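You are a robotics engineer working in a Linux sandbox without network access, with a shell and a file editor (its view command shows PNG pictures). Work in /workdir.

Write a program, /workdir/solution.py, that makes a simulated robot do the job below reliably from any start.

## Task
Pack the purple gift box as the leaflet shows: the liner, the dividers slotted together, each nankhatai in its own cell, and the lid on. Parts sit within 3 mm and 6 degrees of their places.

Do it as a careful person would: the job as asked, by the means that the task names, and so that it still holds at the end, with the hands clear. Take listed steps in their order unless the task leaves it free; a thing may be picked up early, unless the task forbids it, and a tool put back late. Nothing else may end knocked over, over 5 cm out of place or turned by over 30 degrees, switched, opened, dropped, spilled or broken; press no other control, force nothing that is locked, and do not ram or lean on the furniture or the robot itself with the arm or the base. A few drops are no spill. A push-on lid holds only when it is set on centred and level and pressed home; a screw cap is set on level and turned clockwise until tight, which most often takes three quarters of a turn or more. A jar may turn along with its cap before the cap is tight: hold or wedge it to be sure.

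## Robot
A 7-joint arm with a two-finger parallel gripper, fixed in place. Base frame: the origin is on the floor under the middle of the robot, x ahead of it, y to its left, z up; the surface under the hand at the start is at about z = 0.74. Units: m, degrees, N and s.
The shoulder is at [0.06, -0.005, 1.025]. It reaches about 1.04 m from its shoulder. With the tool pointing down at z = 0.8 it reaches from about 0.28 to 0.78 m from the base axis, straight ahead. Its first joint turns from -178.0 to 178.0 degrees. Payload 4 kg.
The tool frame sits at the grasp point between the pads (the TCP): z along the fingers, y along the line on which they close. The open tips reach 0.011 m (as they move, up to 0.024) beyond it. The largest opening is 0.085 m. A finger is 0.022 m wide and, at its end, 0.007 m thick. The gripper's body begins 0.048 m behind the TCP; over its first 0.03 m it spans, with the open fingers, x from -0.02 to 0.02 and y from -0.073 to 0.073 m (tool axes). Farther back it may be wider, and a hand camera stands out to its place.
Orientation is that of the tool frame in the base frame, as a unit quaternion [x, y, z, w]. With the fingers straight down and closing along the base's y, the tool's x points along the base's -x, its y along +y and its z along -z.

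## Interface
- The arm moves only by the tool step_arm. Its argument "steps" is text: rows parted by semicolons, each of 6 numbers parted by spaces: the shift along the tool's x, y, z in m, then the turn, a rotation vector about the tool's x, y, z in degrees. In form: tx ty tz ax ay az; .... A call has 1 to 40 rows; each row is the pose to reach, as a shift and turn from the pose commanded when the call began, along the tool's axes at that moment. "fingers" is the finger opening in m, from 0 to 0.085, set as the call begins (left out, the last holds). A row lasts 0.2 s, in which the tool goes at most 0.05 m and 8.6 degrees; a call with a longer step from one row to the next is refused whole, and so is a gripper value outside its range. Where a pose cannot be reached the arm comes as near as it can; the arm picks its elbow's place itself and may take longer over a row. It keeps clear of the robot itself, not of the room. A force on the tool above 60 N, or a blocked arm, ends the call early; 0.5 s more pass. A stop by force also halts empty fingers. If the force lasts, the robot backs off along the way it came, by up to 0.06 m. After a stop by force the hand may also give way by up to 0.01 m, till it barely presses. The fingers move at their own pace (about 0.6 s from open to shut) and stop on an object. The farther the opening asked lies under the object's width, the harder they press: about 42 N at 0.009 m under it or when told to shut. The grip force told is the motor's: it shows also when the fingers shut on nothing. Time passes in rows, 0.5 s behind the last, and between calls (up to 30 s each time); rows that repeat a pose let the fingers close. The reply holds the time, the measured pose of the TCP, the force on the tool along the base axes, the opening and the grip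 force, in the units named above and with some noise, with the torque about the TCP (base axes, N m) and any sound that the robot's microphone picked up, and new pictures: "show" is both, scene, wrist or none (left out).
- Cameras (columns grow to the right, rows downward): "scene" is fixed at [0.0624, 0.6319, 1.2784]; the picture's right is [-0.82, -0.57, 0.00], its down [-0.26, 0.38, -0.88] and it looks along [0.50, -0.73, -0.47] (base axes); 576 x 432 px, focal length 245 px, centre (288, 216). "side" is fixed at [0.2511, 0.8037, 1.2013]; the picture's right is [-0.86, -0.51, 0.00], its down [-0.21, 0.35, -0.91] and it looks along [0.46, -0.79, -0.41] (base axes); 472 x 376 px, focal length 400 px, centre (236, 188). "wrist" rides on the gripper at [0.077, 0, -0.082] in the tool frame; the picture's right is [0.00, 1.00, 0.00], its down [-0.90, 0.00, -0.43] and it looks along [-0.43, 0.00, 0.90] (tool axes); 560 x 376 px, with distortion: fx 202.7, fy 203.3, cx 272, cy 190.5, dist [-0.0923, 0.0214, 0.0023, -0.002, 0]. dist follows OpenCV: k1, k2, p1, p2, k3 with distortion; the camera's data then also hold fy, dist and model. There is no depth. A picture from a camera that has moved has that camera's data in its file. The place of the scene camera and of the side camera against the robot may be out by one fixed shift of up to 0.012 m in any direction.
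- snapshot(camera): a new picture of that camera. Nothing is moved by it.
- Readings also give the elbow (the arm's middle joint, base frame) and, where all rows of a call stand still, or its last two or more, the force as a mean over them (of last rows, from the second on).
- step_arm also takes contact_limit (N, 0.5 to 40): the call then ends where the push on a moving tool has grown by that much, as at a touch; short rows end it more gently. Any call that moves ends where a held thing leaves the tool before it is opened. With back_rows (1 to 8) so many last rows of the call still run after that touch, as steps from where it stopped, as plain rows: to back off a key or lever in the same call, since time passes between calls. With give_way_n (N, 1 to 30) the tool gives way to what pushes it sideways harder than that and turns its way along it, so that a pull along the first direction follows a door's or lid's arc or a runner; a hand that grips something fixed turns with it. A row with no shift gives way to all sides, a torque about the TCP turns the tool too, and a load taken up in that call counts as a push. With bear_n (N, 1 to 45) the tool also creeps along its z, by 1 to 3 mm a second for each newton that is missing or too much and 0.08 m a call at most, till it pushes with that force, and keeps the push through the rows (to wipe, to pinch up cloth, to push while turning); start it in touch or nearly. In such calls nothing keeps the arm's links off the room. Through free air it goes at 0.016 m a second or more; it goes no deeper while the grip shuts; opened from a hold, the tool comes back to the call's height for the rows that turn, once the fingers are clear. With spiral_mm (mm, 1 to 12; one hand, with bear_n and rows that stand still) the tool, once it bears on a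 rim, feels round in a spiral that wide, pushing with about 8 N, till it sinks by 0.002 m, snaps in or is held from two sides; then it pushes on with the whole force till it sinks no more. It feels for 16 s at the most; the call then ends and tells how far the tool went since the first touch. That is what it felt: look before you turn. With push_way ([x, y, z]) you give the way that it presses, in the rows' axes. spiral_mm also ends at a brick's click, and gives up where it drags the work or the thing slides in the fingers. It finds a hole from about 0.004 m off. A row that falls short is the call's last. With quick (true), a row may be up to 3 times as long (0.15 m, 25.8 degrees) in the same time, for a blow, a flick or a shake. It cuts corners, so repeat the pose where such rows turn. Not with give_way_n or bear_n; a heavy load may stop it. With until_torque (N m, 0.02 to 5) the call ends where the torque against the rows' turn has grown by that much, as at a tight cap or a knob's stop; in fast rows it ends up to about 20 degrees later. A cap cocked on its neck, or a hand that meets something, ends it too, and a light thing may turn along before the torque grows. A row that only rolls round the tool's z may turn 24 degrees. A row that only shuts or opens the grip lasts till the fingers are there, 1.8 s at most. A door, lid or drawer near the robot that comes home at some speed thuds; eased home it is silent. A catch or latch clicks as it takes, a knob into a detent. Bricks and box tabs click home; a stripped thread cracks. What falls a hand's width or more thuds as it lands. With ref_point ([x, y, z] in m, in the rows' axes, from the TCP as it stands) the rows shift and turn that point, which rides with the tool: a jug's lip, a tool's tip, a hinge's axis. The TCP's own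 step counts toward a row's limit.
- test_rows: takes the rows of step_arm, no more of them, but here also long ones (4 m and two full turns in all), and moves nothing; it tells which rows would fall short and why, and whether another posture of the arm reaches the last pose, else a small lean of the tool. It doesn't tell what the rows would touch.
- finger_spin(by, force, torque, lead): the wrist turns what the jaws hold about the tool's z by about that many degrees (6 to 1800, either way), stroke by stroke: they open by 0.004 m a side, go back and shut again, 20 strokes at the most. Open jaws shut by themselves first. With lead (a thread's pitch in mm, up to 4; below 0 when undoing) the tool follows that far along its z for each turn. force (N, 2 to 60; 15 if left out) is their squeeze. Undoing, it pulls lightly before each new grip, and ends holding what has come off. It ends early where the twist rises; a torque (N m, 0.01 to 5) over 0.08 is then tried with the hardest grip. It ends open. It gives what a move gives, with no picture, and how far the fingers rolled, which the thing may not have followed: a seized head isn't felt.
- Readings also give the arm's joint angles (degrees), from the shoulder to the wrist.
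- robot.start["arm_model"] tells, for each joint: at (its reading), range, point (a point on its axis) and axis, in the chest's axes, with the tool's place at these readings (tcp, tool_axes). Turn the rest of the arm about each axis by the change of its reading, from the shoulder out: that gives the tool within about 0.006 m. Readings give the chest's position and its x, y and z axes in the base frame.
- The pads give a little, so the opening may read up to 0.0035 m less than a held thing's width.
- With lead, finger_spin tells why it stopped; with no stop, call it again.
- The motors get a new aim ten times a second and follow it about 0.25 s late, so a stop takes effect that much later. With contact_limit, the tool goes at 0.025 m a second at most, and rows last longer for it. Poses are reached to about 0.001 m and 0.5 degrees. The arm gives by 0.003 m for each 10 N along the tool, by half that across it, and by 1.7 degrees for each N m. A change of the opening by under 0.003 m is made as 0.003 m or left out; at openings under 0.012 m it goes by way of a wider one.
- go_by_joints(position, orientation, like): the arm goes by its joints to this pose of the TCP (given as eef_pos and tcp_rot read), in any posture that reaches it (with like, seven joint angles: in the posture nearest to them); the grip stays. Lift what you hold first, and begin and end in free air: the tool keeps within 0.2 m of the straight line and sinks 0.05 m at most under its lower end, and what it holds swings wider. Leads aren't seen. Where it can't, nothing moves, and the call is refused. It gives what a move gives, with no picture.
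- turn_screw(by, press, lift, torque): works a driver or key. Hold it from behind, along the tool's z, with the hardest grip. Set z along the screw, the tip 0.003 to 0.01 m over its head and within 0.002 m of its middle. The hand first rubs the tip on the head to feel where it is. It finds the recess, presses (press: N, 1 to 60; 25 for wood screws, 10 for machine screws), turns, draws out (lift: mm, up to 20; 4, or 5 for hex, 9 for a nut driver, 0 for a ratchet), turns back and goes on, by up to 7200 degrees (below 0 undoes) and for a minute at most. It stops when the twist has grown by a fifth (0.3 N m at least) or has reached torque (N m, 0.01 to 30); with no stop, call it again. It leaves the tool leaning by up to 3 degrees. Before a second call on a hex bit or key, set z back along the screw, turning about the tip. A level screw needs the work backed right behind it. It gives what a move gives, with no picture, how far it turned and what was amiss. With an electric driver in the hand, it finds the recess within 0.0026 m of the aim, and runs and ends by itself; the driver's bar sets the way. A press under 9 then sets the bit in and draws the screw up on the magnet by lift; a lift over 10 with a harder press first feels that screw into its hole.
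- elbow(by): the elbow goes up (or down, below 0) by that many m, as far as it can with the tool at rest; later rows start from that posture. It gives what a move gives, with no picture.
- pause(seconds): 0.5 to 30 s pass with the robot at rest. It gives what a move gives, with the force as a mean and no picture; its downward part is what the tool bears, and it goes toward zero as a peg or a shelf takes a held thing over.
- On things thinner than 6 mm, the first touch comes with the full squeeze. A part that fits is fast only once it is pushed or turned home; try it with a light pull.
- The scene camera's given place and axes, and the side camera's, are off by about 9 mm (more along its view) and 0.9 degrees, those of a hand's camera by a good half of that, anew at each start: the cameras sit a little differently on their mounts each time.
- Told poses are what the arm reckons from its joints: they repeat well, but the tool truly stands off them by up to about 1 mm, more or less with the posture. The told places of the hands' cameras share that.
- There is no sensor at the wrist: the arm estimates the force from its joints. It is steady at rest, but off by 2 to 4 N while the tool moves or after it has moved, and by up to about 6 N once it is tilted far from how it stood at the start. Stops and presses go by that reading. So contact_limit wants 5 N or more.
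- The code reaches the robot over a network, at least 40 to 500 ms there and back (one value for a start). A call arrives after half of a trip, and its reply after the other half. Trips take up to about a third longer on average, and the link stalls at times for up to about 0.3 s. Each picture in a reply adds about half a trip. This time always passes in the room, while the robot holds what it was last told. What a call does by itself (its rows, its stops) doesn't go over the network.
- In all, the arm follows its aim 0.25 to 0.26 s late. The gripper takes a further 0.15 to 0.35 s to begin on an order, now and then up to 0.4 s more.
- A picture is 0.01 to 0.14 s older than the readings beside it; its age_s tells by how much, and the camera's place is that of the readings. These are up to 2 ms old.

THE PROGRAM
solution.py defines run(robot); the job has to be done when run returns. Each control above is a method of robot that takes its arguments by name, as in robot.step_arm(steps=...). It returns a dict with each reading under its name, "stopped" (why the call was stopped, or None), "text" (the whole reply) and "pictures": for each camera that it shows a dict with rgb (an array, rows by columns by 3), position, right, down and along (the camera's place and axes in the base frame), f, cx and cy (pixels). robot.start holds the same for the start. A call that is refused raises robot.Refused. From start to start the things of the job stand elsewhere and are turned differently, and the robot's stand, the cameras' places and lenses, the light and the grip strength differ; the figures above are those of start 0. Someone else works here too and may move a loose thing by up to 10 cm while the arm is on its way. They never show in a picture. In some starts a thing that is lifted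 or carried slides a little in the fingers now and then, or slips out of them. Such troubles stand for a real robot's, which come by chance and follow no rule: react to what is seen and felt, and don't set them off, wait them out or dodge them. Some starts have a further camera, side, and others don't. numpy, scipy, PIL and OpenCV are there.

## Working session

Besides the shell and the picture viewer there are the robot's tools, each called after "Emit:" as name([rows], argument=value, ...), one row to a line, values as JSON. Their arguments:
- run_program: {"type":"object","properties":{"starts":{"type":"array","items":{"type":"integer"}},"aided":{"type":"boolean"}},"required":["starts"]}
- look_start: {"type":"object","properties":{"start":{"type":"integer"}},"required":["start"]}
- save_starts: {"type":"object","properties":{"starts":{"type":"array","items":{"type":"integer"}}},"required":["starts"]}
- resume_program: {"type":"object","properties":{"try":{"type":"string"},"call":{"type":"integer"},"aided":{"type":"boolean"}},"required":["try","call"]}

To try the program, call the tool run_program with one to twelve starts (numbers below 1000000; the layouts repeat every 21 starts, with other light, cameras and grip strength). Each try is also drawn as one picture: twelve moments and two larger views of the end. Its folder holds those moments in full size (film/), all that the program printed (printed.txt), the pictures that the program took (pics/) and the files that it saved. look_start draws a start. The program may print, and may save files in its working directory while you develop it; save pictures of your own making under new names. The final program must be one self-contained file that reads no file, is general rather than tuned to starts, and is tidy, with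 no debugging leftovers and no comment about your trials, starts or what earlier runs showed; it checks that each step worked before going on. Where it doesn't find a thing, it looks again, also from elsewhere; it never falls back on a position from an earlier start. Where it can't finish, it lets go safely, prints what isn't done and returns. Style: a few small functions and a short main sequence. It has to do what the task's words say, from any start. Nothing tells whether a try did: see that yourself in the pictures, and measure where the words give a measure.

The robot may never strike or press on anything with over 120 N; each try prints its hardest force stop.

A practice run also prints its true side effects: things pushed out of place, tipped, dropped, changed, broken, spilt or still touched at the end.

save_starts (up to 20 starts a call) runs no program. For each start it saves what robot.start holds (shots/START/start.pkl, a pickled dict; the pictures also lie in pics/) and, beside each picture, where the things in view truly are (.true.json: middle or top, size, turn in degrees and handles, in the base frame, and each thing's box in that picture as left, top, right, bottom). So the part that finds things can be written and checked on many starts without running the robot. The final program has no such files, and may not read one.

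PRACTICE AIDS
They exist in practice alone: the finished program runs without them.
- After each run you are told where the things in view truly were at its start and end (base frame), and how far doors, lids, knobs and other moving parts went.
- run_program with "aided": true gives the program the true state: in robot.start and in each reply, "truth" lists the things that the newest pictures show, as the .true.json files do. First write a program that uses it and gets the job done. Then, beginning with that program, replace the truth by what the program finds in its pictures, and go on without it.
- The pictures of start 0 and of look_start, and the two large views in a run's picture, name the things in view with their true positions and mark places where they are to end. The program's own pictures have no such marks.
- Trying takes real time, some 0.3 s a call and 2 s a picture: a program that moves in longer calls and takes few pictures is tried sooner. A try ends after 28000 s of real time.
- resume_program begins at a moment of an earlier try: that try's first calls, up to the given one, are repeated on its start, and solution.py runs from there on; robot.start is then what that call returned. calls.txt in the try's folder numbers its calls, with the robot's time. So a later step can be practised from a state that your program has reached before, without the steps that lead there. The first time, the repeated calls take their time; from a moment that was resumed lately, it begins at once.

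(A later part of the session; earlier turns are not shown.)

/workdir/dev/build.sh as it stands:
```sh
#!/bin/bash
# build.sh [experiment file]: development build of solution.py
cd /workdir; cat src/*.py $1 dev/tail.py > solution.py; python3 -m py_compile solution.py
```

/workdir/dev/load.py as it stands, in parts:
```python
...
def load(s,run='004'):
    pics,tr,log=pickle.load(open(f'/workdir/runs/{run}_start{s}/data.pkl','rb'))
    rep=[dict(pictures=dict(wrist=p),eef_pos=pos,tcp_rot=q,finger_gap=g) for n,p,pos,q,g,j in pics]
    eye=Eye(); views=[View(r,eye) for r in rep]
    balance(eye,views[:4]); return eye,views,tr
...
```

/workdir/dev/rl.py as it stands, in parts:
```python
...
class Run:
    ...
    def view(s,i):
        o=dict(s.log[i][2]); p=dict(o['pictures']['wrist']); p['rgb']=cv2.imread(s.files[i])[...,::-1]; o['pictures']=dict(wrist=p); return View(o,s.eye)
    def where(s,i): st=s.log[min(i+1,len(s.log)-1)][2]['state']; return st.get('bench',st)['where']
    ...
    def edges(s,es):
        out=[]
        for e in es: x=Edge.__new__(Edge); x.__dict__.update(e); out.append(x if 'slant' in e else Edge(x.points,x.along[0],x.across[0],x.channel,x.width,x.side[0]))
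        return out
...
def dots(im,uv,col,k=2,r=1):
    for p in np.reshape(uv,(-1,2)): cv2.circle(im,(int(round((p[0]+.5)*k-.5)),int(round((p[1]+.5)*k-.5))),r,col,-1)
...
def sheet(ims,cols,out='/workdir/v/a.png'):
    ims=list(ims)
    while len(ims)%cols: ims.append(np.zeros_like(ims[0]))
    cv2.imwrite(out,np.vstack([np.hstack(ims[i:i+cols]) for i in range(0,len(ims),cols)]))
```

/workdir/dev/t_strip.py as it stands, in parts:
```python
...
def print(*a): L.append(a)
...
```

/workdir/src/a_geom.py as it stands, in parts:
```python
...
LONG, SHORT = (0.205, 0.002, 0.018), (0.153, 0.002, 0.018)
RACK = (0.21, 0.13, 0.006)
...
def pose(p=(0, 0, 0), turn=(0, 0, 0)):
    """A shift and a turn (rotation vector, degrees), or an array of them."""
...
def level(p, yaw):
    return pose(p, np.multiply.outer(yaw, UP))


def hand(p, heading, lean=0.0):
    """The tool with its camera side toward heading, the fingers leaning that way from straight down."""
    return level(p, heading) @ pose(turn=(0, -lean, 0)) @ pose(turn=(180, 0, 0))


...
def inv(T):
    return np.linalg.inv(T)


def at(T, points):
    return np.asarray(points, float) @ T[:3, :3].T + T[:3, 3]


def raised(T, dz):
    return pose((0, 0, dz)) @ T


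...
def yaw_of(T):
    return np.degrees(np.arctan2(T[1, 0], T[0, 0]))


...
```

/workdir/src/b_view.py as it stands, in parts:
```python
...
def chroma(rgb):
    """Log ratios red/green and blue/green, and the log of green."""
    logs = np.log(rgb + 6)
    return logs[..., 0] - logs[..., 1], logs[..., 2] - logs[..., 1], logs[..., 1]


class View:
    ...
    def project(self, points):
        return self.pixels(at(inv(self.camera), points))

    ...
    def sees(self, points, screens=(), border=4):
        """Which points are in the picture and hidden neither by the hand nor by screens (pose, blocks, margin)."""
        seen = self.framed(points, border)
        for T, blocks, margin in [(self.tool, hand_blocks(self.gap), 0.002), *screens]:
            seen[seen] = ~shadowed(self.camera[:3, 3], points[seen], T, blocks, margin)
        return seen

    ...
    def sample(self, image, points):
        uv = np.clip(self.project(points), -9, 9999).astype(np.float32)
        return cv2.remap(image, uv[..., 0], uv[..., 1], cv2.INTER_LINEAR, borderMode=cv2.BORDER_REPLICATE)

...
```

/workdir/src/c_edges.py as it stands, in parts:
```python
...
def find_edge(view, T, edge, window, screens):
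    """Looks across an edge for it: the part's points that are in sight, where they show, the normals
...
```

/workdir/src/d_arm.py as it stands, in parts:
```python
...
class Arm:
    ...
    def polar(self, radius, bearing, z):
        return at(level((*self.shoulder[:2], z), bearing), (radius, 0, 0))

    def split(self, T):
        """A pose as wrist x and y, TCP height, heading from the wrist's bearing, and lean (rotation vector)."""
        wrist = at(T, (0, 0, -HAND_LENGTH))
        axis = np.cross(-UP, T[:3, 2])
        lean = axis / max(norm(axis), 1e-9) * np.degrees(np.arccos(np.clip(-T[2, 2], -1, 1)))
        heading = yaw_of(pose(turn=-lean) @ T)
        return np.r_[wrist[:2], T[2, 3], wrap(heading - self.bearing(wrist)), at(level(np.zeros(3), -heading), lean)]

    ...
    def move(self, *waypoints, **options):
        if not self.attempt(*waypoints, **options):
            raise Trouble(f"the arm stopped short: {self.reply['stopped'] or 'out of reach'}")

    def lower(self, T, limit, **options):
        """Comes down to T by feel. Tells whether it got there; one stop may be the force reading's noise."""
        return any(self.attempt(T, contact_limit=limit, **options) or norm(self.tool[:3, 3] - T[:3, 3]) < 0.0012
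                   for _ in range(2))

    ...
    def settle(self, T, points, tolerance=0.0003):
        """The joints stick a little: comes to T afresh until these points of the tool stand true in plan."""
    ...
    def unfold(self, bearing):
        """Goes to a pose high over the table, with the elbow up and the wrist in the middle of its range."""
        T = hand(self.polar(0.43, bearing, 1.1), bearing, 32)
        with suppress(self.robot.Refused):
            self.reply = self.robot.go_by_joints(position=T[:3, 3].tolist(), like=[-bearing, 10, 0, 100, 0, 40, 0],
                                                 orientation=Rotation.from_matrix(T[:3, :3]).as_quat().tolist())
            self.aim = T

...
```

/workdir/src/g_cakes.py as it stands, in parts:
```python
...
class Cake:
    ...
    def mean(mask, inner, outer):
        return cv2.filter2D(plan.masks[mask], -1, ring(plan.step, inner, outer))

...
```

```bash
cd /workdir && cat dev/rl.py dev/ov.py dev/zoom.py dev/showlog.py; ls runs/033_start151 runs/033_start151/film | head -40
```

```text
import sys,glob,pickle,json,numpy as np,cv2
np.set_printoptions(precision=3,suppress=True,linewidth=200)
for f in sorted(glob.glob('/workdir/src/*.py')): exec(compile(open(f).read(),f,'exec'))
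class Run:
    def __init__(s,name):
        s.d=sorted(glob.glob(f'/workdir/runs/{name}'))[-1]; s.log=pickle.load(open(s.d+'/log.pkl','rb'))
        calls=[i for i,l in enumerate(s.log) if 'wrist' in l[2]['pictures']]; s.files=dict(zip(calls,sorted(glob.glob(s.d+'/pics/*_wrist.png'))))
        try: s.fits=pickle.load(open(s.d+'/fits.pkl','rb'))
        except Exception: s.fits=[]
        s.eye=Eye(); st=s.log[-1][2].get('state')
        if st: s.eye.__dict__.update(st['eye'])
    def view(s,i):
        o=dict(s.log[i][2]); p=dict(o['pictures']['wrist']); p['rgb']=cv2.imread(s.files[i])[...,::-1]; o['pictures']=dict(wrist=p); return View(o,s.eye)
    def where(s,i): st=s.log[min(i+1,len(s.log)-1)][2]['state']; return st.get('bench',st)['where']
    def bench(s,i):
        st=s.log[min(i+1,len(s.log)-1)][2]['state']
        class R: pass
        rob=R(); rob.start=dict(s.log[0][2]); arm=Arm(rob); arm.eye=s.eye; arm.reply=s.log[i][2]; arm.aim=arm.tool; b=Bench(arm); import copy; b.__dict__.update(copy.deepcopy(st['bench']))
        for c in st['cakes']: k=Cake(c['flavour'],c['p']); k.__dict__.update(c); b.cakes.append(k)
        return b
    def edges(s,es):
        out=[]
        for e in es: x=Edge.__new__(Edge); x.__dict__.update(e); out.append(x if 'slant' in e else Edge(x.points,x.along[0],x.across[0],x.channel,x.width,x.side[0]))
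        return out
def canvas(v,k=2,gain=1.0): return cv2.resize(np.clip(v.raw[...,::-1]*gain,0,255).astype('u1'),None,fx=k,fy=k,interpolation=cv2.INTER_CUBIC)
def dots(im,uv,col,k=2,r=1):
    for p in np.reshape(uv,(-1,2)): cv2.circle(im,(int(round((p[0]+.5)*k-.5)),int(round((p[1]+.5)*k-.5))),r,col,-1)
def overlay(im,v,T,edges,screens=(),k=2):
    for e in edges:
        h=find_edge(v,T,e,1.5,screens)
        if h:
            p,uv,n,ok,_=h; pr=v.project(at(T,p)); good=ok&(abs(np.sum((pr-uv)*n,1))<0.8)
            dots(im,pr[good],(0,255,0),k); dots(im,pr[~good],(0,0,255),k)
def sheet(ims,cols,out='/workdir/v/a.png'):
    ims=list(ims)
    while len(ims)%cols: ims.append(np.zeros_like(ims[0]))
    cv2.imwrite(out,np.vstack([np.hstack(ims[i:i+cols]) for i in range(0,len(ims),cols)]))
exec(open('/workdir/dev/rl.py').read())
# ov.py cols scale run:call[:n] ...
cols,k=int(sys.argv[1]),float(sys.argv[2]); ims=[]
for a in sys.argv[3:]:
    name,calls=a.split(':'); r=Run(name.replace('/','_start'))
    for c in map(int,calls.split(',')):
        v=r.view(c); im=canvas(v,k)
        for call,T0,T,sh,es,slack,screens in r.fits:
            if call==c: overlay(im,v,T,r.edges(es),screens,k)
        cv2.putText(im,f'{name}:{c}',(4,14),0,0.5,(0,0,255),1); ims.append(im)
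sheet(ims,cols)
exec(open('/workdir/dev/rl.py').read())
# zoom.py scale x0 x1 y0 y1 cols run/start:calls ...
k=float(sys.argv[1]); x0,x1,y0,y1,cols=map(int,sys.argv[2:7]); ims=[]
for a in sys.argv[7:]:
    name,calls=a.split(':'); r=Run(name.replace('/','_start'))
    for c in map(int,calls.split(',')):
        im=cv2.resize(r.view(c).raw[y0:y1,x0:x1,::-1].astype('u1'),None,fx=k,fy=k,interpolation=cv2.INTER_CUBIC); cv2.putText(im,f'{name}:{c}',(4,14),0,0.45,(0,0,255),1); ims.append(im)
sheet(ims,cols)
import pickle,sys,glob,numpy as np
from scipy.spatial.transform import Rotation as R
d=glob.glob(f'/workdir/runs/{sys.argv[1]}*')[0]; log=pickle.load(open(d+'/log.pkl','rb'))
a,b=int(sys.argv[2]),int(sys.argv[3])
for i in range(a,min(b+1,len(log))):
    n,k,o=log[i]; rows=k.get('steps','').split(';')
    print(i,n[:4],len(rows),' '.join('%.1f'%(float(v)*(1000 if j<3 else 1)) for j,v in enumerate(rows[-1].split())),{x:(round(v,4) if isinstance(v,float) else v) for x,v in k.items() if x not in('steps','show')},'t',o.get('time'),o.get('eef_pos'),'F',o.get('wrist_force'),'gap',o.get('finger_gap'),o.get('finger_force'),o['stopped'] or '', o.get('joint angles') if 'j' in sys.argv[4:] else '')
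    if 't' in sys.argv[4:]: print('   ',o['text'].split('\ntime')[0][:400])
runs/033_start151:
calls.txt
film
film.png
fits.pkl
log.pkl
notes.txt
pics
printed.txt
solution.py

runs/033_start151/film:
00_0s.png
01_30s.png
02_72s.png
03_95s.png
04_121s.png
05_159s.png
06_228s.png
07_283s.png
08_353s.png
09_440s.png
10_611s.png
11_710s.png
```

```bash
cd /workdir && export OMP_NUM_THREADS=1 && python3 dev/ov.py 2 1.6 033/151:37,40,43,60 && python3 dev/showlog.py 033_start151 36 44 && python3 dev/showlog.py 033_start154 45 54
```

```text
36 step 4 9.3 -0.0 -28.5 -0.0 0.0 0.0 {} t 102.9 [0.5016, -0.0858, 0.8055] F [0.0, 0.8, -1.2] gap 0.002 35.8  
37 step 8 6.7 -171.9 -8.2 -2.0 0.0 6.1 {} t 105.4 [0.6737, -0.0879, 0.8154] F [-1.4, 1.7, 0.3] gap 0.002 36.1  
38 step 2 -1.9 -0.1 5.6 0.0 0.1 -0.1 {} t 107.0 [0.6732, -0.0878, 0.8096] F [-1.4, -0.9, 0.2] gap 0.002 35.4  
39 step 4 -1.2 -0.1 3.8 -0.0 -0.1 0.0 {} t 108.8 [0.6736, -0.0878, 0.8053] F [-1.0, 1.1, -0.3] gap 0.002 36.3  
40 step 3 -0.0 0.0 0.0 0.0 0.0 -0.0 {} t 110.4 [0.6736, -0.0878, 0.8053] F [-1.1, 1.1, -0.4] gap 0.002 36.6  
41 step 13 -9.6 -0.1 29.6 -0.0 0.0 0.0 {'contact_limit': 8} t 113.6 [0.6741, -0.0882, 0.7855] F [-3.1, -1.1, 2.6] gap 0.002 36.4 stopped in row 10: the force on the tool changed by as much as was asked; the commanded pose now lies on the row's line, as far along as the tool got 
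42 step 6 -3.4 -0.0 10.6 -0.0 0.0 0.0 {'contact_limit': 8} t 115.3 [0.6739, -0.088, 0.7851] F [-1.7, 0.5, 0.2] gap 0.002 36.1 stopped in row 4: the force on the tool changed by as much as was asked; the commanded pose now lies on the row's line, as far along as the tool got 
43 step 3 0.0 -0.0 0.0 -0.0 0.0 0.0 {} t 116.9 [0.6737, -0.0875, 0.7845] F [-1.7, 0.8, -1.9] gap 0.002 35.9  
44 step 13 275.1 185.3 79.2 0.9 0.0 -2.5 {} t 120.6 [0.4607, -0.354, 0.7958] F [-1.3, -0.5, 0.2] gap 0.002 36.7  
45 step 4 9.3 -0.0 -28.5 0.0 0.0 -0.0 {} t 123.8 [0.4815, -0.0647, 0.8066] F [-1.6, 0.5, -1.8] gap 0.0019 35.9  
46 step 7 1.5 -125.9 -9.7 -1.6 0.1 5.3 {} t 126.0 [0.6076, -0.0572, 0.8158] F [0.8, 0.9, 0.0] gap 0.0019 35.7  
47 step 2 -2.3 0.3 5.6 -0.0 -0.0 0.1 {} t 127.5 [0.6077, -0.0564, 0.8095] F [0.9, 0.2, 2.9] gap 0.0019 35.7  
48 step 4 -1.1 0.1 3.7 0.0 0.0 -0.0 {} t 129.1 [0.6075, -0.0564, 0.806] F [0.1, 1.4, 2.3] gap 0.0019 35.8  
49 step 3 0.0 0.0 0.0 0.0 0.0 -0.0 {} t 130.5 [0.6075, -0.0564, 0.806] F [0.1, 1.4, 2.3] gap 0.0019 36.3  
50 step 13 -9.8 0.1 29.9 0.0 0.0 -0.0 {'contact_limit': 8} t 133.7 [0.6082, -0.057, 0.7858] F [2.0, 1.0, 1.5] gap 0.0019 35.8 stopped in row 11: the force on the tool changed by as much as was asked; the commanded pose now lies on the row's line, as far along as the tool got 
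51 step 6 -3.5 0.0 10.7 0.0 0.0 -0.0 {'contact_limit': 8} t 135.4 [0.6073, -0.0575, 0.7822] F [-0.6, 1.2, 2.4] gap 0.0019 35.9 stopped in row 4: the force on the tool changed by as much as was asked; the commanded pose now lies on the row's line, as far along as the tool got 
52 step 3 0.0 -0.0 0.0 0.0 0.0 -0.0 {} t 136.8 [0.6072, -0.0569, 0.7826] F [-0.1, 1.8, 3.0] gap 0.0019 36.4  
53 step 13 327.1 115.4 93.7 -2.8 -0.1 8.5 {} t 140.4 [0.474, -0.3904, 0.7937] F [1.0, 0.4, -0.2] gap 0.0019 35.9  
54 step 6 -7.7 0.1 23.4 0.0 0.0 0.0 {'contact_limit': 6} t 142.3 [0.4743, -0.3902, 0.7779] F [0.2, 1.0, -0.5] gap 0.0019 36.2 stopped in row 5: the force on the tool changed by as much as was asked; the commanded pose now lies on the row's line, as far along as the tool got 
```

View /workdir/v/a.png

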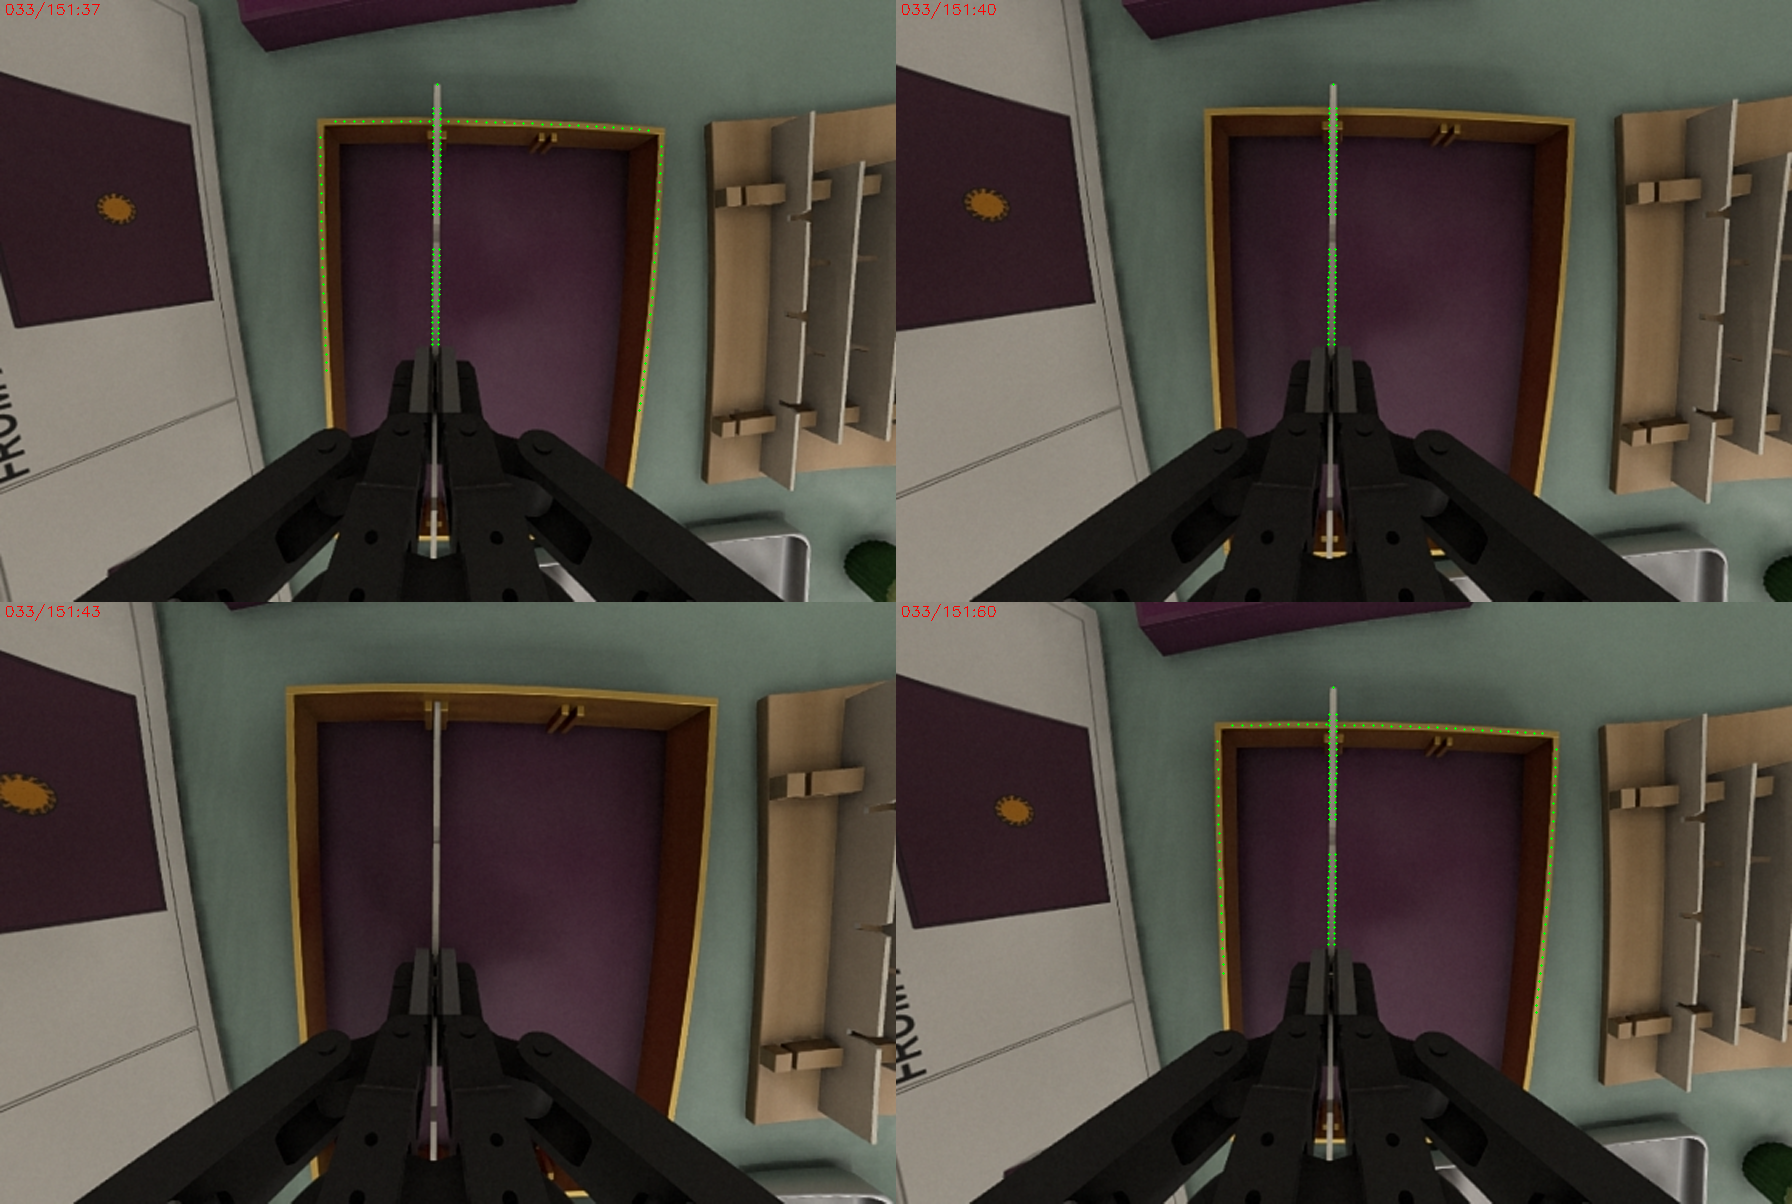

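```bash
cd /workdir && cat > dev/drift.py <<'EOF'
import glob,re,pickle,sys,numpy as np
from scipy.spatial.transform import Rotation as R
rows=[]
for d in sorted(glob.glob('/workdir/runs/0*')):
    if int(d[14:17])<int(sys.argv[1]): continue
    try: L=open(d+'/notes.txt').read().splitlines(); log=pickle.load(open(d+'/log.pkl','rb'))
    except Exception: continue
    cur=''
    for n,l in enumerate(L):
        if '==' in l: cur=l.split('== ')[1]
        if ' down ' in l and 'divider' in cur:
            i=int(l[1:l.index(']')]); j=i
            while 'contact_limit' in log[j-1][1]: j-=1
            a,b=log[j-1][2],log[j][2]
            Ra,Rb=R.from_quat(a['tcp_rot']),R.from_quat(b['tcp_rot'])
            dp=np.subtract(b['eef_pos'],a['eef_pos'])*1e3; y=Ra.apply([0,1,0]); x=np.cross(y,[0,0,1])
            rv=(Rb*Ra.inv()).as_rotvec(degrees=True)
            bad=any('does not go' in k for k in L[n:n+2])
            rows.append((cur[:4],dp@x,dp@y,rv[2],rv@y,rv@x,bad,d[14:],i,a['wrist_force'],dp[:2]))
for k in('long','shor'):
    r=[x for x in rows if x[0]==k]; A=np.array([x[1:6] for x in r]); print(k,len(r),'bad',sum(x[6] for x in r)); print(' mean',A.mean(0).round(2),'sd',A.std(0).round(2),'max',abs(A).max(0).round(2), 'base xy mean', np.mean([x[10] for x in r],0), np.std([x[10] for x in r],0))
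    for x in r:
        if x[6]: print('  ',np.round(x[1:6],2),x[7:9])
EOF
python3 dev/drift.py 20
```

```text
long 84 bad 4
 mean [-0.01 -0.06 -0.01  0.03 -0.  ] sd [0.35 0.36 0.06 0.17 0.09] max [0.84 0.89 0.37 0.74 0.48] base xy mean [ 0.02857143 -0.04761905] [0.35508933 0.3325501 ]
   [ 0.03 -0.75 -0.23  0.66 -0.15] ('020_start87', 126)
   [-0.35 -0.59  0.05 -0.34 -0.3 ] ('033_start151', 42)
   [ 0.49 -0.04 -0.04  0.74 -0.23] ('033_start152', 86)
   [-0.56 -0.67 -0.04 -0.42 -0.24] ('033_start154', 51)
shor 88 bad 1
 mean [-0.02  0.05 -0.    0.01 -0.  ] sd [0.35 0.34 0.03 0.11 0.05] max [1.01 0.86 0.13 0.85 0.34] base xy mean [ 0.0875     -0.00909091] [0.3573299 0.3006192]
   [-0.51  0.86  0.07  0.85  0.14] ('031_start144', 252)
```

```bash
cd /workdir && cat > dev/e11.py <<'EOF'


def run(robot):
    arm = Arm(robot); arm.unfold(0); rng = np.random.default_rng(1)
    pts = np.array([(-0.1, 0, 0.03), (0.1, 0, -0.03)])
    def miss(T): return ((at(arm.tool, pts) - at(T, pts))[:, :2] * 1e3)
    def settle2(T, tolerance=0.0004):
        bias = np.zeros(3)
        for attempt in range(14):
            side = (-1) ** attempt
            aside = pose((0, 0, 0.008)) @ T @ pose((0.002 * side, 0.002 * side, 0), (0, 0, 2.5 * side))
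            arm.move(aside, pose(bias) @ raised(T, 0.005), pose(bias) @ T, pace=0.01, rest=2)
            m = miss(T) / 1e3
            if abs(m).max() < tolerance * (1 + attempt / 10): break
            bias[:2] -= 0.3 * m.mean(0)
        return attempt
    for trial in range(36):
        v = trial % 3
        if v == 0:
            b = rng.uniform(-25, 25); T = hand(arm.polar(rng.uniform(0.52, 0.68), b, 0.90), b + rng.choice([-90, 90, 0]) + rng.uniform(-20, 20), 18)
        arm.move(raised(T, 0.03) @ pose((0.03, -0.05, 0))); arm.move(raised(T, 0.004))
        if v == 1: n = settle2(T)
        else: arm.settle(T, pts, 0.0004); n = -1
        out = [miss(T)]
        if v == 2:
            for dz in (0.005, 0.006, 0.007):
                fix = np.r_[-out[-1].mean(0) / 1e3, 0] if len(out) > 1 else np.zeros(3)
                arm.lower(pose(fix * 0.8) @ raised(arm.aim, -dz), 8, pace=0.003, rest=2); out.append(miss(T))
        else:
            arm.lower(raised(arm.aim, -0.018), 8, pace=0.003, rest=2); out.append(miss(T))
        print('RES', v, n, np.round(out, 2).tolist())
EOF
dev/build.sh dev/e11.py
```

```text
(no output)
```

Emit:
run_program(starts=[151,154])

```text
start 151: the program ran to its end; ended at 470 s after 248 calls; force stops 0; side effects: none; picture: runs/034_start151/film.png
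truly, at the start (base frame, m): gift box middle [0.647, -0.092, 0.748], turned -95.0 degrees; gold liner middle [0.455, -0.398, 0.752], turned -88.0 degrees; long divider middle [0.503, -0.093, 0.755], turned -89.0 degrees; long divider middle [0.477, -0.093, 0.755], turned -89.0 degrees; short divider middle [0.451, -0.093, 0.755], turned -89.0 degrees; short divider middle [0.425, -0.094, 0.755], turned -89.0 degrees; short divider middle [0.399, -0.094, 0.755], turned -89.0 degrees; pistachio nankhatai middle [0.388, 0.09, 0.754], turned -96.0 degrees; pistachio nankhatai middle [0.491, 0.192, 0.758], turned -67.0 degrees; pistachio nankhatai middle [0.474, 0.292, 0.754], turned -31.0 degrees; pistachio nankhatai middle [0.675, 0.237, 0.758], turned -76.0 degrees; rose nankhatai middle [0.415, 0.194, 0.754], turned 169.0 degrees; rose nankhatai middle [0.552, 0.16, 0.758], turned -90.0 degrees; rose nankhatai middle [0.54, 0.36, 0.754], turned 99.0 degrees; rose nankhatai middle [0.877, 0.29, 0.754], turned -49.0 degrees; cocoa nankhatai middle [0.48, 0.11, 0.758], turned -4.0 degrees
truly, at the end (base frame, m): gift box middle [0.647, -0.092, 0.748], turned -95.0 degrees; gold liner middle [0.455, -0.398, 0.752], turned -88.0 degrees; long divider middle [0.503, -0.093, 0.755], turned -89.0 degrees; long divider middle [0.477, -0.093, 0.755], turned -89.0 degrees; short divider middle [0.451, -0.093, 0.755], turned -89.0 degrees; short divider middle [0.425, -0.094, 0.755], turned -89.0 degrees; short divider middle [0.399, -0.094, 0.755], turned -89.0 degrees; pistachio nankhatai middle [0.388, 0.09, 0.754], turned -96.0 degrees; pistachio nankhatai middle [0.491, 0.192, 0.758], turned -67.0 degrees; pistachio nankhatai middle [0.474, 0.292, 0.754], turned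 -31.0 degrees; pistachio nankhatai middle [0.675, 0.237, 0.758], turned -76.0 degrees; rose nankhatai middle [0.415, 0.194, 0.754], turned 169.0 degrees; rose nankhatai middle [0.552, 0.16, 0.758], turned -90.0 degrees; rose nankhatai middle [0.54, 0.36, 0.754], turned 99.0 degrees; rose nankhatai middle [0.877, 0.29, 0.754], turned -49.0 degrees; cocoa nankhatai middle [0.48, 0.11, 0.758], turned -4.0 degrees

start 154: the program ran to its end; ended at 444 s after 245 calls; force stops 0; side effects: none; picture: runs/034_start154/film.png
truly, at the start (base frame, m): gift box middle [0.632, -0.064, 0.748], turned -92.0 degrees; gold liner middle [0.483, -0.337, 0.752], turned -94.0 degrees; long divider middle [0.509, -0.068, 0.755], turned -87.0 degrees; long divider middle [0.483, -0.07, 0.755], turned -87.0 degrees; short divider middle [0.457, -0.071, 0.755], turned -87.0 degrees; short divider middle [0.431, -0.072, 0.755], turned -87.0 degrees; short divider middle [0.405, -0.074, 0.755], turned -87.0 degrees; pistachio nankhatai middle [0.545, 0.369, 0.754], turned -90.0 degrees; pistachio nankhatai middle [0.614, 0.28, 0.758], turned -179.0 degrees; pistachio nankhatai middle [0.892, 0.351, 0.754], turned -147.0 degrees; pistachio nankhatai middle [0.564, 0.466, 0.754], turned -132.0 degrees; rose nankhatai middle [0.389, 0.285, 0.754], turned -50.0 degrees; rose nankhatai middle [0.552, 0.21, 0.758], turned -90.0 degrees; rose nankhatai middle [0.49, 0.219, 0.758], turned 177.0 degrees; rose nankhatai middle [0.679, 0.234, 0.758], turned 28.0 degrees; cocoa nankhatai middle [0.494, 0.147, 0.758], turned -96.0 degrees
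truly, at the end (base frame, m): gift box middle [0.632, -0.064, 0.748], turned -92.0 degrees; gold liner middle [0.483, -0.337, 0.752], turned -94.0 degrees; long divider middle [0.509, -0.068, 0.755], turned -87.0 degrees; long divider middle [0.483, -0.07, 0.755], turned -87.0 degrees; short divider middle [0.457, -0.071, 0.755], turned -87.0 degrees; short divider middle [0.431, -0.072, 0.755], turned -87.0 degrees; short divider middle [0.405, -0.074, 0.755], turned -87.0 degrees; pistachio nankhatai middle [0.545, 0.369, 0.754], turned -90.0 degrees; pistachio nankhatai middle [0.614, 0.28, 0.758], turned -179.0 degrees; pistachio nankhatai middle [0.892, 0.351, 0.754], turned -147.0 degrees; pistachio nankhatai middle [0.564, 0.466, 0.754], turned -132.0 degrees; rose nankhatai middle [0.389, 0.285, 0.754], turned -50.0 degrees; rose nankhatai middle [0.552, 0.21, 0.758], turned -90.0 degrees; rose nankhatai middle [0.49, 0.219, 0.758], turned 177.0 degrees; rose nankhatai middle [0.679, 0.234, 0.758], turned 28.0 degrees; cocoa nankhatai middle [0.494, 0.147, 0.758], turned -96.0 degrees
```

```bash
cd /workdir && cat > dev/res.py <<'EOF'
import glob,sys,numpy as np
np.set_printoptions(precision=2,suppress=True,linewidth=200)
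D={}
for d in sorted(glob.glob(f'/workdir/runs/{sys.argv[1]}*')):
    for l in open(d+'/notes.txt'):
        if 'RES' in l:
            p=l.split(' ',4); D.setdefault(p[2],[]).append((int(p[3]),np.array(eval(p[4]))))
        if 'CRASH' in l: print(l)
for v,r in D.items():
    A=np.array([x[1] for x in r]); print(v,len(r),'attempts',np.mean([x[0] for x in r]),'rms per stage',np.sqrt((A**2).mean((0,2,3))),'max',abs(A).max((0,2,3)),'p(>0.55)',(abs(A[:,-1]).max((1,2))>0.55).mean())
    if len(sys.argv)>2:
        for a in A: print('   ',a.mean(1).tolist())
EOF
python3 dev/res.py 034; grep 'RES 2' runs/034_start151/notes.txt | cut -c1-200; grep 'RES 0' runs/034_start151/notes.txt | cut -c1-200
```

```text
0 24 attempts -1.0 rms per stage [0.24 0.33] max [0.5 0.9] p(>0.55) 0.25
1 24 attempts 2.25 rms per stage [0.23 0.3 ] max [0.59 0.86] p(>0.55) 0.16666666666666666
2 24 attempts -1.0 rms per stage [0.24 0.3  0.32 0.4 ] max [0.63 0.95 0.94 1.16] p(>0.55) 0.4583333333333333
[19] RES 2 -1 [[[-0.19, -0.05], [0.11, 0.18]], [[-0.09, -0.15], [0.21, 0.08]], [[-0.49, -0.25], [-0.19, -0.02]], [[0.41, -0.35], [0.71, -0.12]]]
[42] RES 2 -1 [[[0.3, -0.04], [0.44, -0.21]], [[0.1, 0.06], [0.24, -0.11]], [[0.4, 0.06], [0.54, -0.11]], [[-0.1, 0.56], [0.04, 0.39]]]
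[62] RES 2 -1 [[[-0.02, -0.39], [0.16, -0.36]], [[0.08, -0.29], [0.26, -0.26]], [[0.28, 0.91], [0.46, 0.94]], [[-0.22, -0.39], [-0.04, -0.36]]]
[87] RES 2 -1 [[[0.63, 0.43], [-0.11, -0.16]], [[0.63, 0.43], [-0.11, -0.16]], [[0.33, 0.63], [-0.41, 0.04]], [[-0.17, -0.57], [-0.91, -1.16]]]
[107] RES 2 -1 [[[0.27, -0.13], [0.45, 0.27]], [[0.77, -0.33], [0.95, 0.07]], [[-0.53, -0.03], [-0.35, 0.37]], [[-0.33, -0.13], [-0.15, 0.27]]]
[127] RES 2 -1 [[[-0.39, 0.1], [-0.13, -0.08]], [[-0.49, 0.1], [-0.23, -0.08]], [[0.01, -0.2], [0.27, -0.38]], [[0.11, 0.0], [0.37, -0.18]]]
[144] RES 2 -1 [[[0.17, -0.26], [-0.35, -0.1]], [[0.07, -0.06], [-0.45, 0.1]], [[0.17, -0.16], [-0.35, 0.0]], [[0.87, -0.16], [0.35, 0.0]]]
[166] RES 2 -1 [[[-0.18, -0.06], [-0.34, -0.01]], [[-0.32, 0.05], [-0.21, 0.09]], [[0.28, -0.05], [0.39, -0.01]], [[-0.62, -0.35], [-0.51, -0.31]]]
[188] RES 2 -1 [[[-0.1, 0.02], [0.1, -0.15]], [[-0.56, 0.55], [0.17, 0.13]], [[-0.16, 0.15], [0.57, -0.27]], [[-0.06, 0.05], [0.67, -0.37]]]
[208] RES 2 -1 [[[-0.43, -0.44], [0.16, -0.15]], [[-0.53, -0.24], [0.06, 0.05]], [[-0.23, -0.34], [0.36, -0.05]], [[-0.13, 0.06], [0.46, 0.35]]]
[226] RES 2 -1 [[[0.01, -0.34], [-0.04, 0.02]], [[0.21, -0.14], [0.16, 0.22]], [[-0.19, -0.44], [-0.24, -0.08]], [[0.41, -0.34], [0.36, 0.02]]]
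[248] RES 2 -1 [[[-0.06, -0.5], [0.15, -0.4]], [[-0.06, -0.3], [0.15, -0.2]], [[-0.06, 0.0], [0.15, 0.1]], [[-0.44, -0.13], [-0.26, -0.37]]]
[5] RES 0 -1 [[[0.01, 0.32], [-0.29, 0.21]], [[-0.09, 0.22], [-0.39, 0.11]]]
[26] RES 0 -1 [[[0.24, -0.3], [0.11, -0.15]], [[0.01, -0.3], [0.14, -0.14]]]
[49] RES 0 -1 [[[0.06, -0.43], [-0.31, -0.12]], [[-0.14, -0.53], [-0.51, -0.22]]]
[68] RES 0 -1 [[[0.18, -0.46], [0.14, -0.26]], [[0.38, -0.16], [0.34, 0.04]]]
[92] RES 0 -1 [[[0.25, -0.16], [0.27, -0.3]], [[0.15, -0.16], [0.17, -0.3]]]
[113] RES 0 -1 [[[0.34, -0.3], [-0.05, -0.28]], [[-0.46, -0.1], [-0.85, -0.08]]]
[131] RES 0 -1 [[[0.08, 0.01], [0.34, 0.24]], [[0.23, -0.03], [0.19, 0.48]]]
[153] RES 0 -1 [[[0.22, -0.26], [0.06, -0.4]], [[0.52, -0.45], [0.35, -0.21]]]
[172] RES 0 -1 [[[-0.04, 0.0], [-0.35, 0.27]], [[-0.57, -0.07], [-0.62, 0.15]]]
[195] RES 0 -1 [[[-0.21, -0.21], [-0.26, -0.18]], [[-0.41, -0.41], [-0.46, -0.38]]]
[213] RES 0 -1 [[[0.28, -0.24], [-0.12, 0.11]], [[0.48, -0.24], [0.08, 0.11]]]
[234] RES 0 -1 [[[-0.22, -0.01], [0.11, -0.09]], [[-0.15, 0.42], [0.45, 0.28]]]
```

```bash
cd /workdir && export OMP_NUM_THREADS=1 && cat > dev/t_end.py <<'EOF'
exec(open('/workdir/dev/rl.py').read())
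ims=[]
for a in sys.argv[1:]:
    name,c=a.split(':'); c=int(c); r=Run(name.replace('/','_start')); v=r.view(c)
    call,T0,T,sh,es,slack,screens=[f for f in r.fits if f[0]==c][-1]
    E=r.edges(es)
    for e in E[:2]:
        uv=v.project(at(T,e.points[0])); k=12; x0,y0=np.int32(uv)-9
        im=cv2.resize(np.clip(v.raw[y0:y0+18,x0:x0+18,::-1]*1.3,0,255).astype('u1'),None,fx=k,fy=k,interpolation=cv2.INTER_CUBIC)
        dots(im,uv-(x0,y0),(0,0,255),k,2); dots(im,v.project(at(T0,e.points[0]))-(x0,y0),(255,0,0),k,2)
        h=find_edge(v,T,e,1.5,())
        if h: dots(im,h[1][0]-(x0,y0),(0,255,0) if h[3][0] else (0,255,255),k,2)
        cv2.putText(im,a,(4,14),0,0.45,(0,0,255),1); ims.append(im)
sheet(ims,6)
EOF
python3 dev/t_end.py 033/147:44 033/147:61 033/148:41 033/148:60 033/149:39 033/153:42 033/154:39 033/154:77 033/151:70
```

```text
(no output)
```

View /workdir/v/a.png

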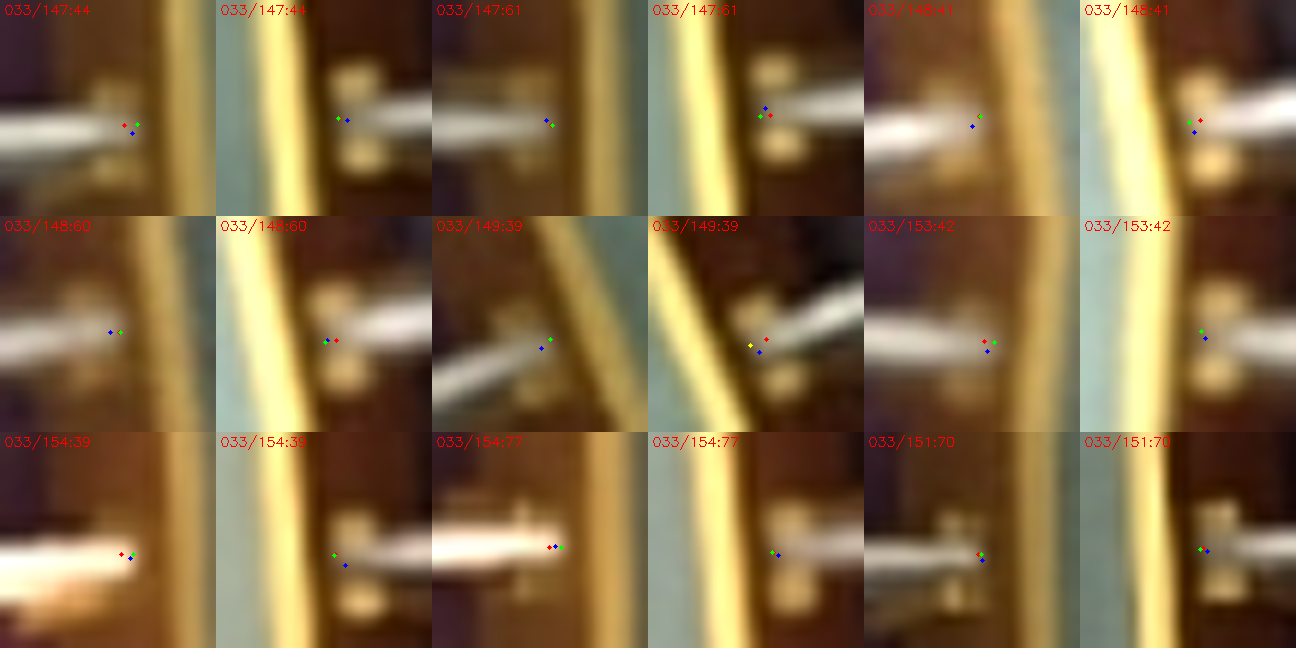

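```bash
cd /workdir && export OMP_NUM_THREADS=1 && awk '{i=$1; gsub(/[\[\]]/,"",i); if (i+0>=76 && i+0<=116) print}' runs/033_start148/notes.txt | cut -c1-200 | tr -s ' '; python3 dev/ov.py 2 1.5 033/148:77,92,113,114
```

```text
[76] track liner 0.97 [ 0.096 -0.031 -0. ] -0.01 0.0
[76] placed 1.00 [0.18 0.491] -0.25 [ 6.901 -0.923 230.051]
[76] == short divider
[77] find rack 0.97
[77] divider 0.153 39.5 30.3 [ 0.53 -0. 0.746] 90.5
[77] divider 0.153 39.1 34.5 [ 0.505 -0. 0.746] 90.5
[77] grip 39.0 [((0.482), ([102., -0., -18., 0.])), ((0.596), ([ 16., -0., -18., 0.]))]
[78] take short divider 1.00 [ 2.095 -0.804 -0. ] [0.531 0.002 0.746] 90.44387943161392
[81] gap 0.0021 31.5
[81] held 1.00 [ 0.045 -0.799 0. ] [ 0. -0. -0.113]
[83] held 1.00 [-0. 0.031 -0.359] [-0. -0. 0.01]
[83] track liner 1.00 [-0.167 -0.041 -0. ] 0.00 0.0
[86] settle 1 [[-0.09, 0.14], [-0.09, 0.14], [-0.08, 0.08], [-0.08, 0.08]]
[87] held 1.00 [-0. -0.119 -0.096] [ 0. -0. 0.2]
[88] down [-2.0, -1.1, 0.9] [[0.25, -0.18, 0.77], [0.24, 0.3, 0.07]]
[91] track liner 0.97 [ 0.193 0.075 -0. ] -0.01 0.0
[91] placed 1.00 [-0.039 0.54 ] 0.21 [ 7.683 -52.91 230.384]
[91] == short divider
[92] find rack 1.01
[92] divider 0.205 38.8 35.9 [ 0.505 -0. 0.746] 90.5
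[96] strips [('0.12', ([0.845, 0.043, 0.761]), '121 5'), ('0.10', ([ 0.894, -0.103, 0.773]), '82 23')]
[100] strips [('0.08', ([ 0.454, -0.292, 0.768]), '87 10'), ('0.01', ([ 0.711, -0.341, 0.75 ]), '-177 7')]
[104] strips [('0.16', ([0.62 , 0.151, 0.782]), '-1 23'), ('0.03', ([0.62 , 0.159, 0.797]), '-118 36')]
[108] strips [('0.17', ([0.812, 0.105, 0.762]), '-175 3'), ('0.09', ([ 0.808, -0.032, 0.743]), '169 9')]
[108] TROUBLE short divider: it is not to be seen
[112] track liner 1.00 [-0.084 -0.093 -0. ] 0.01 0.0
[112] placed 0.10 [-3.9 -0.637] 7.38 [ 7.078 51.323 230.533]
[112] NOT DONE
[113] find rack 1.01
[113] divider 0.153 40.9 30.7 [0.505 0.002 0.746] 90.5
[113] grip 37.9 [((0.457), ([103., -0., -18., 0.])), ((0.576), ([ 6., -0., -18., 0.]))]
[114] take short divider 1.00 [ 0.029 -0.299 0. ] [0.505 0.002 0.746] 90.40587238017484
```

View /workdir/v/a.png

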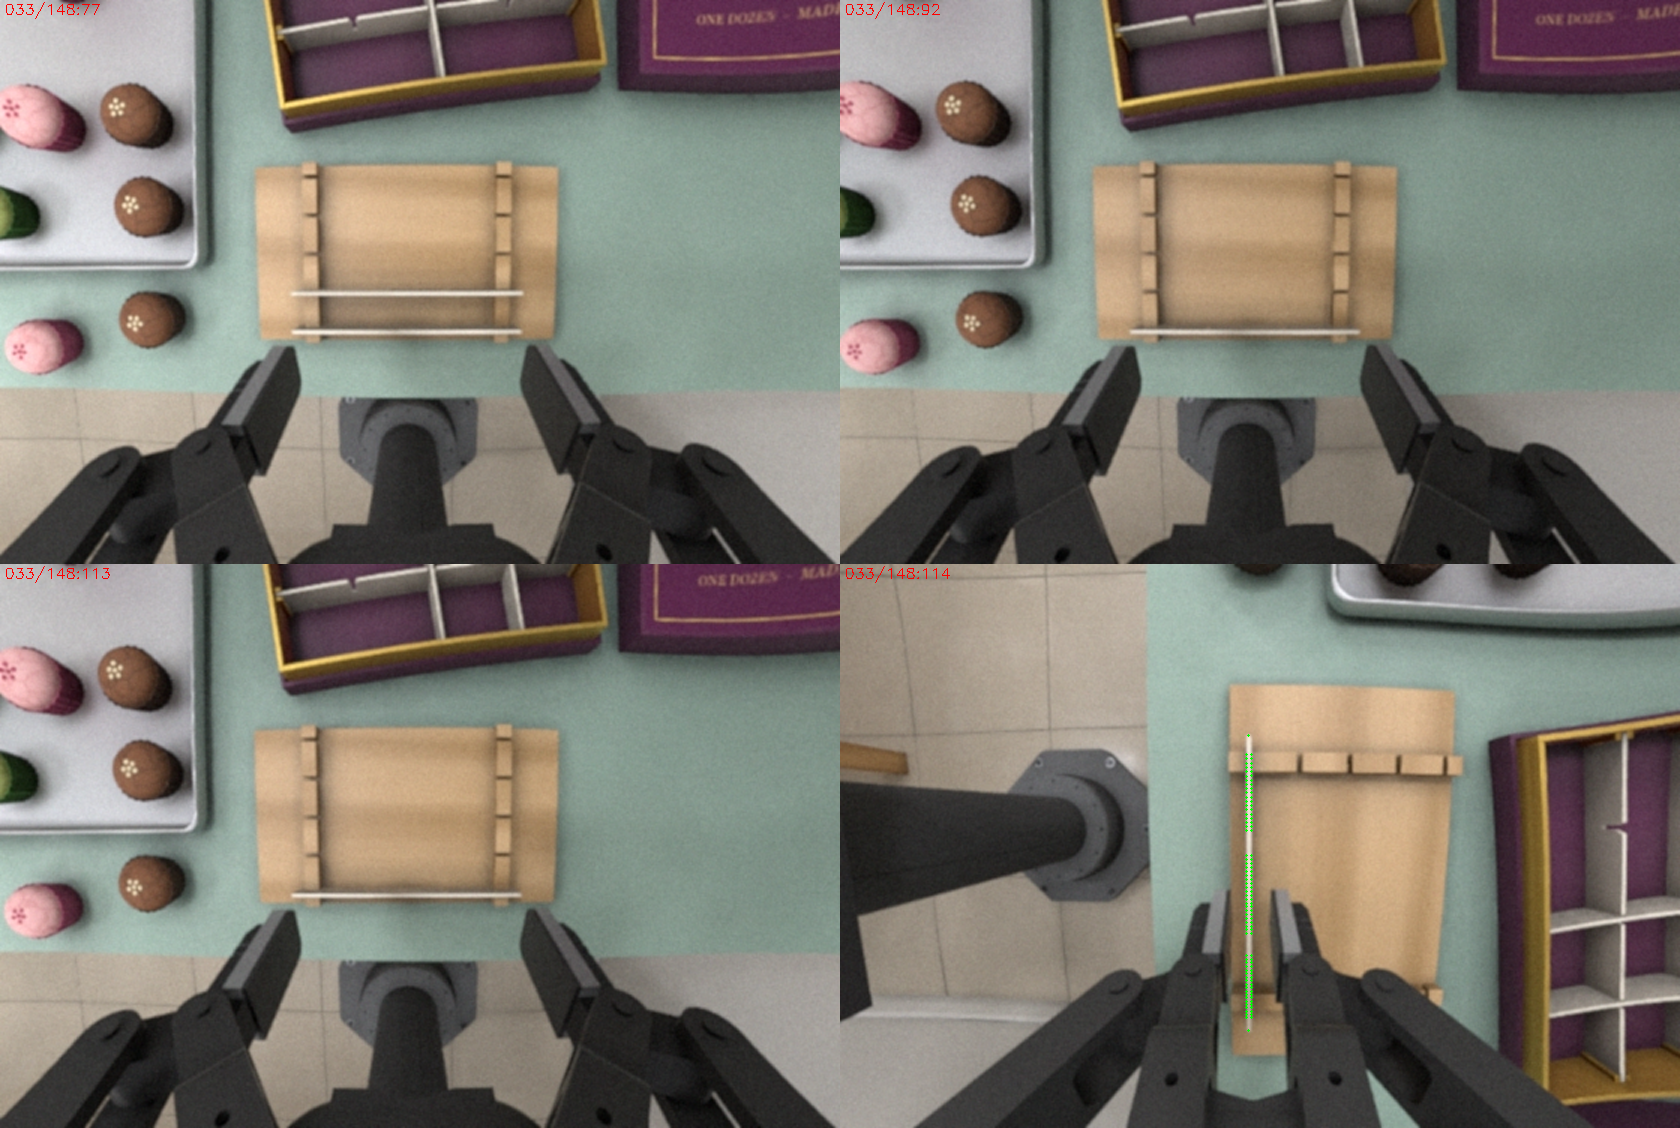

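```bash
cd /workdir && export OMP_NUM_THREADS=1 && cat > dev/t_ridge.py <<'EOF'
exec(open('/workdir/dev/rl.py').read())
r=Run('033_start148'); ims=[]
for c in (77,92,113):
    view=r.view(c); rack=r.where(c)['rack']; print(rack[:3,3],yaw_of(rack))
    _, b, light = chroma(view.rgb)
    x, y = np.meshgrid(np.arange(-0.13, 0.13, 0.002), np.arange(-0.08, 0.08, 0.001))
    frame=rack@level((0,0,RACK[2]),90.5-yaw_of(rack))
    points = at(frame, np.dstack([x, y, 0 * x + LONG[2]]))
    blue = view.sample(b + light, points)
    ridge = np.tanh(np.clip(blue - np.maximum(np.roll(blue, 3, 0), np.roll(blue, -3, 0)), 0, 1) / 0.25)
    ridge=np.where(view.sees(points), ridge, np.float32(0.5))
    ims.append(cv2.resize(np.vstack([ridge*255,np.clip((blue-3.5)*120,0,255)]).astype('u1'),None,fx=4,fy=2,interpolation=cv2.INTER_NEAREST))
sheet(ims,3)
EOF
python3 dev/t_ridge.py
```

```text
[0.56 0.   0.74] 92.99999999999999
[0.56 0.   0.74] 92.99999999999999
[0.56 0.   0.74] 92.99999999999999
```

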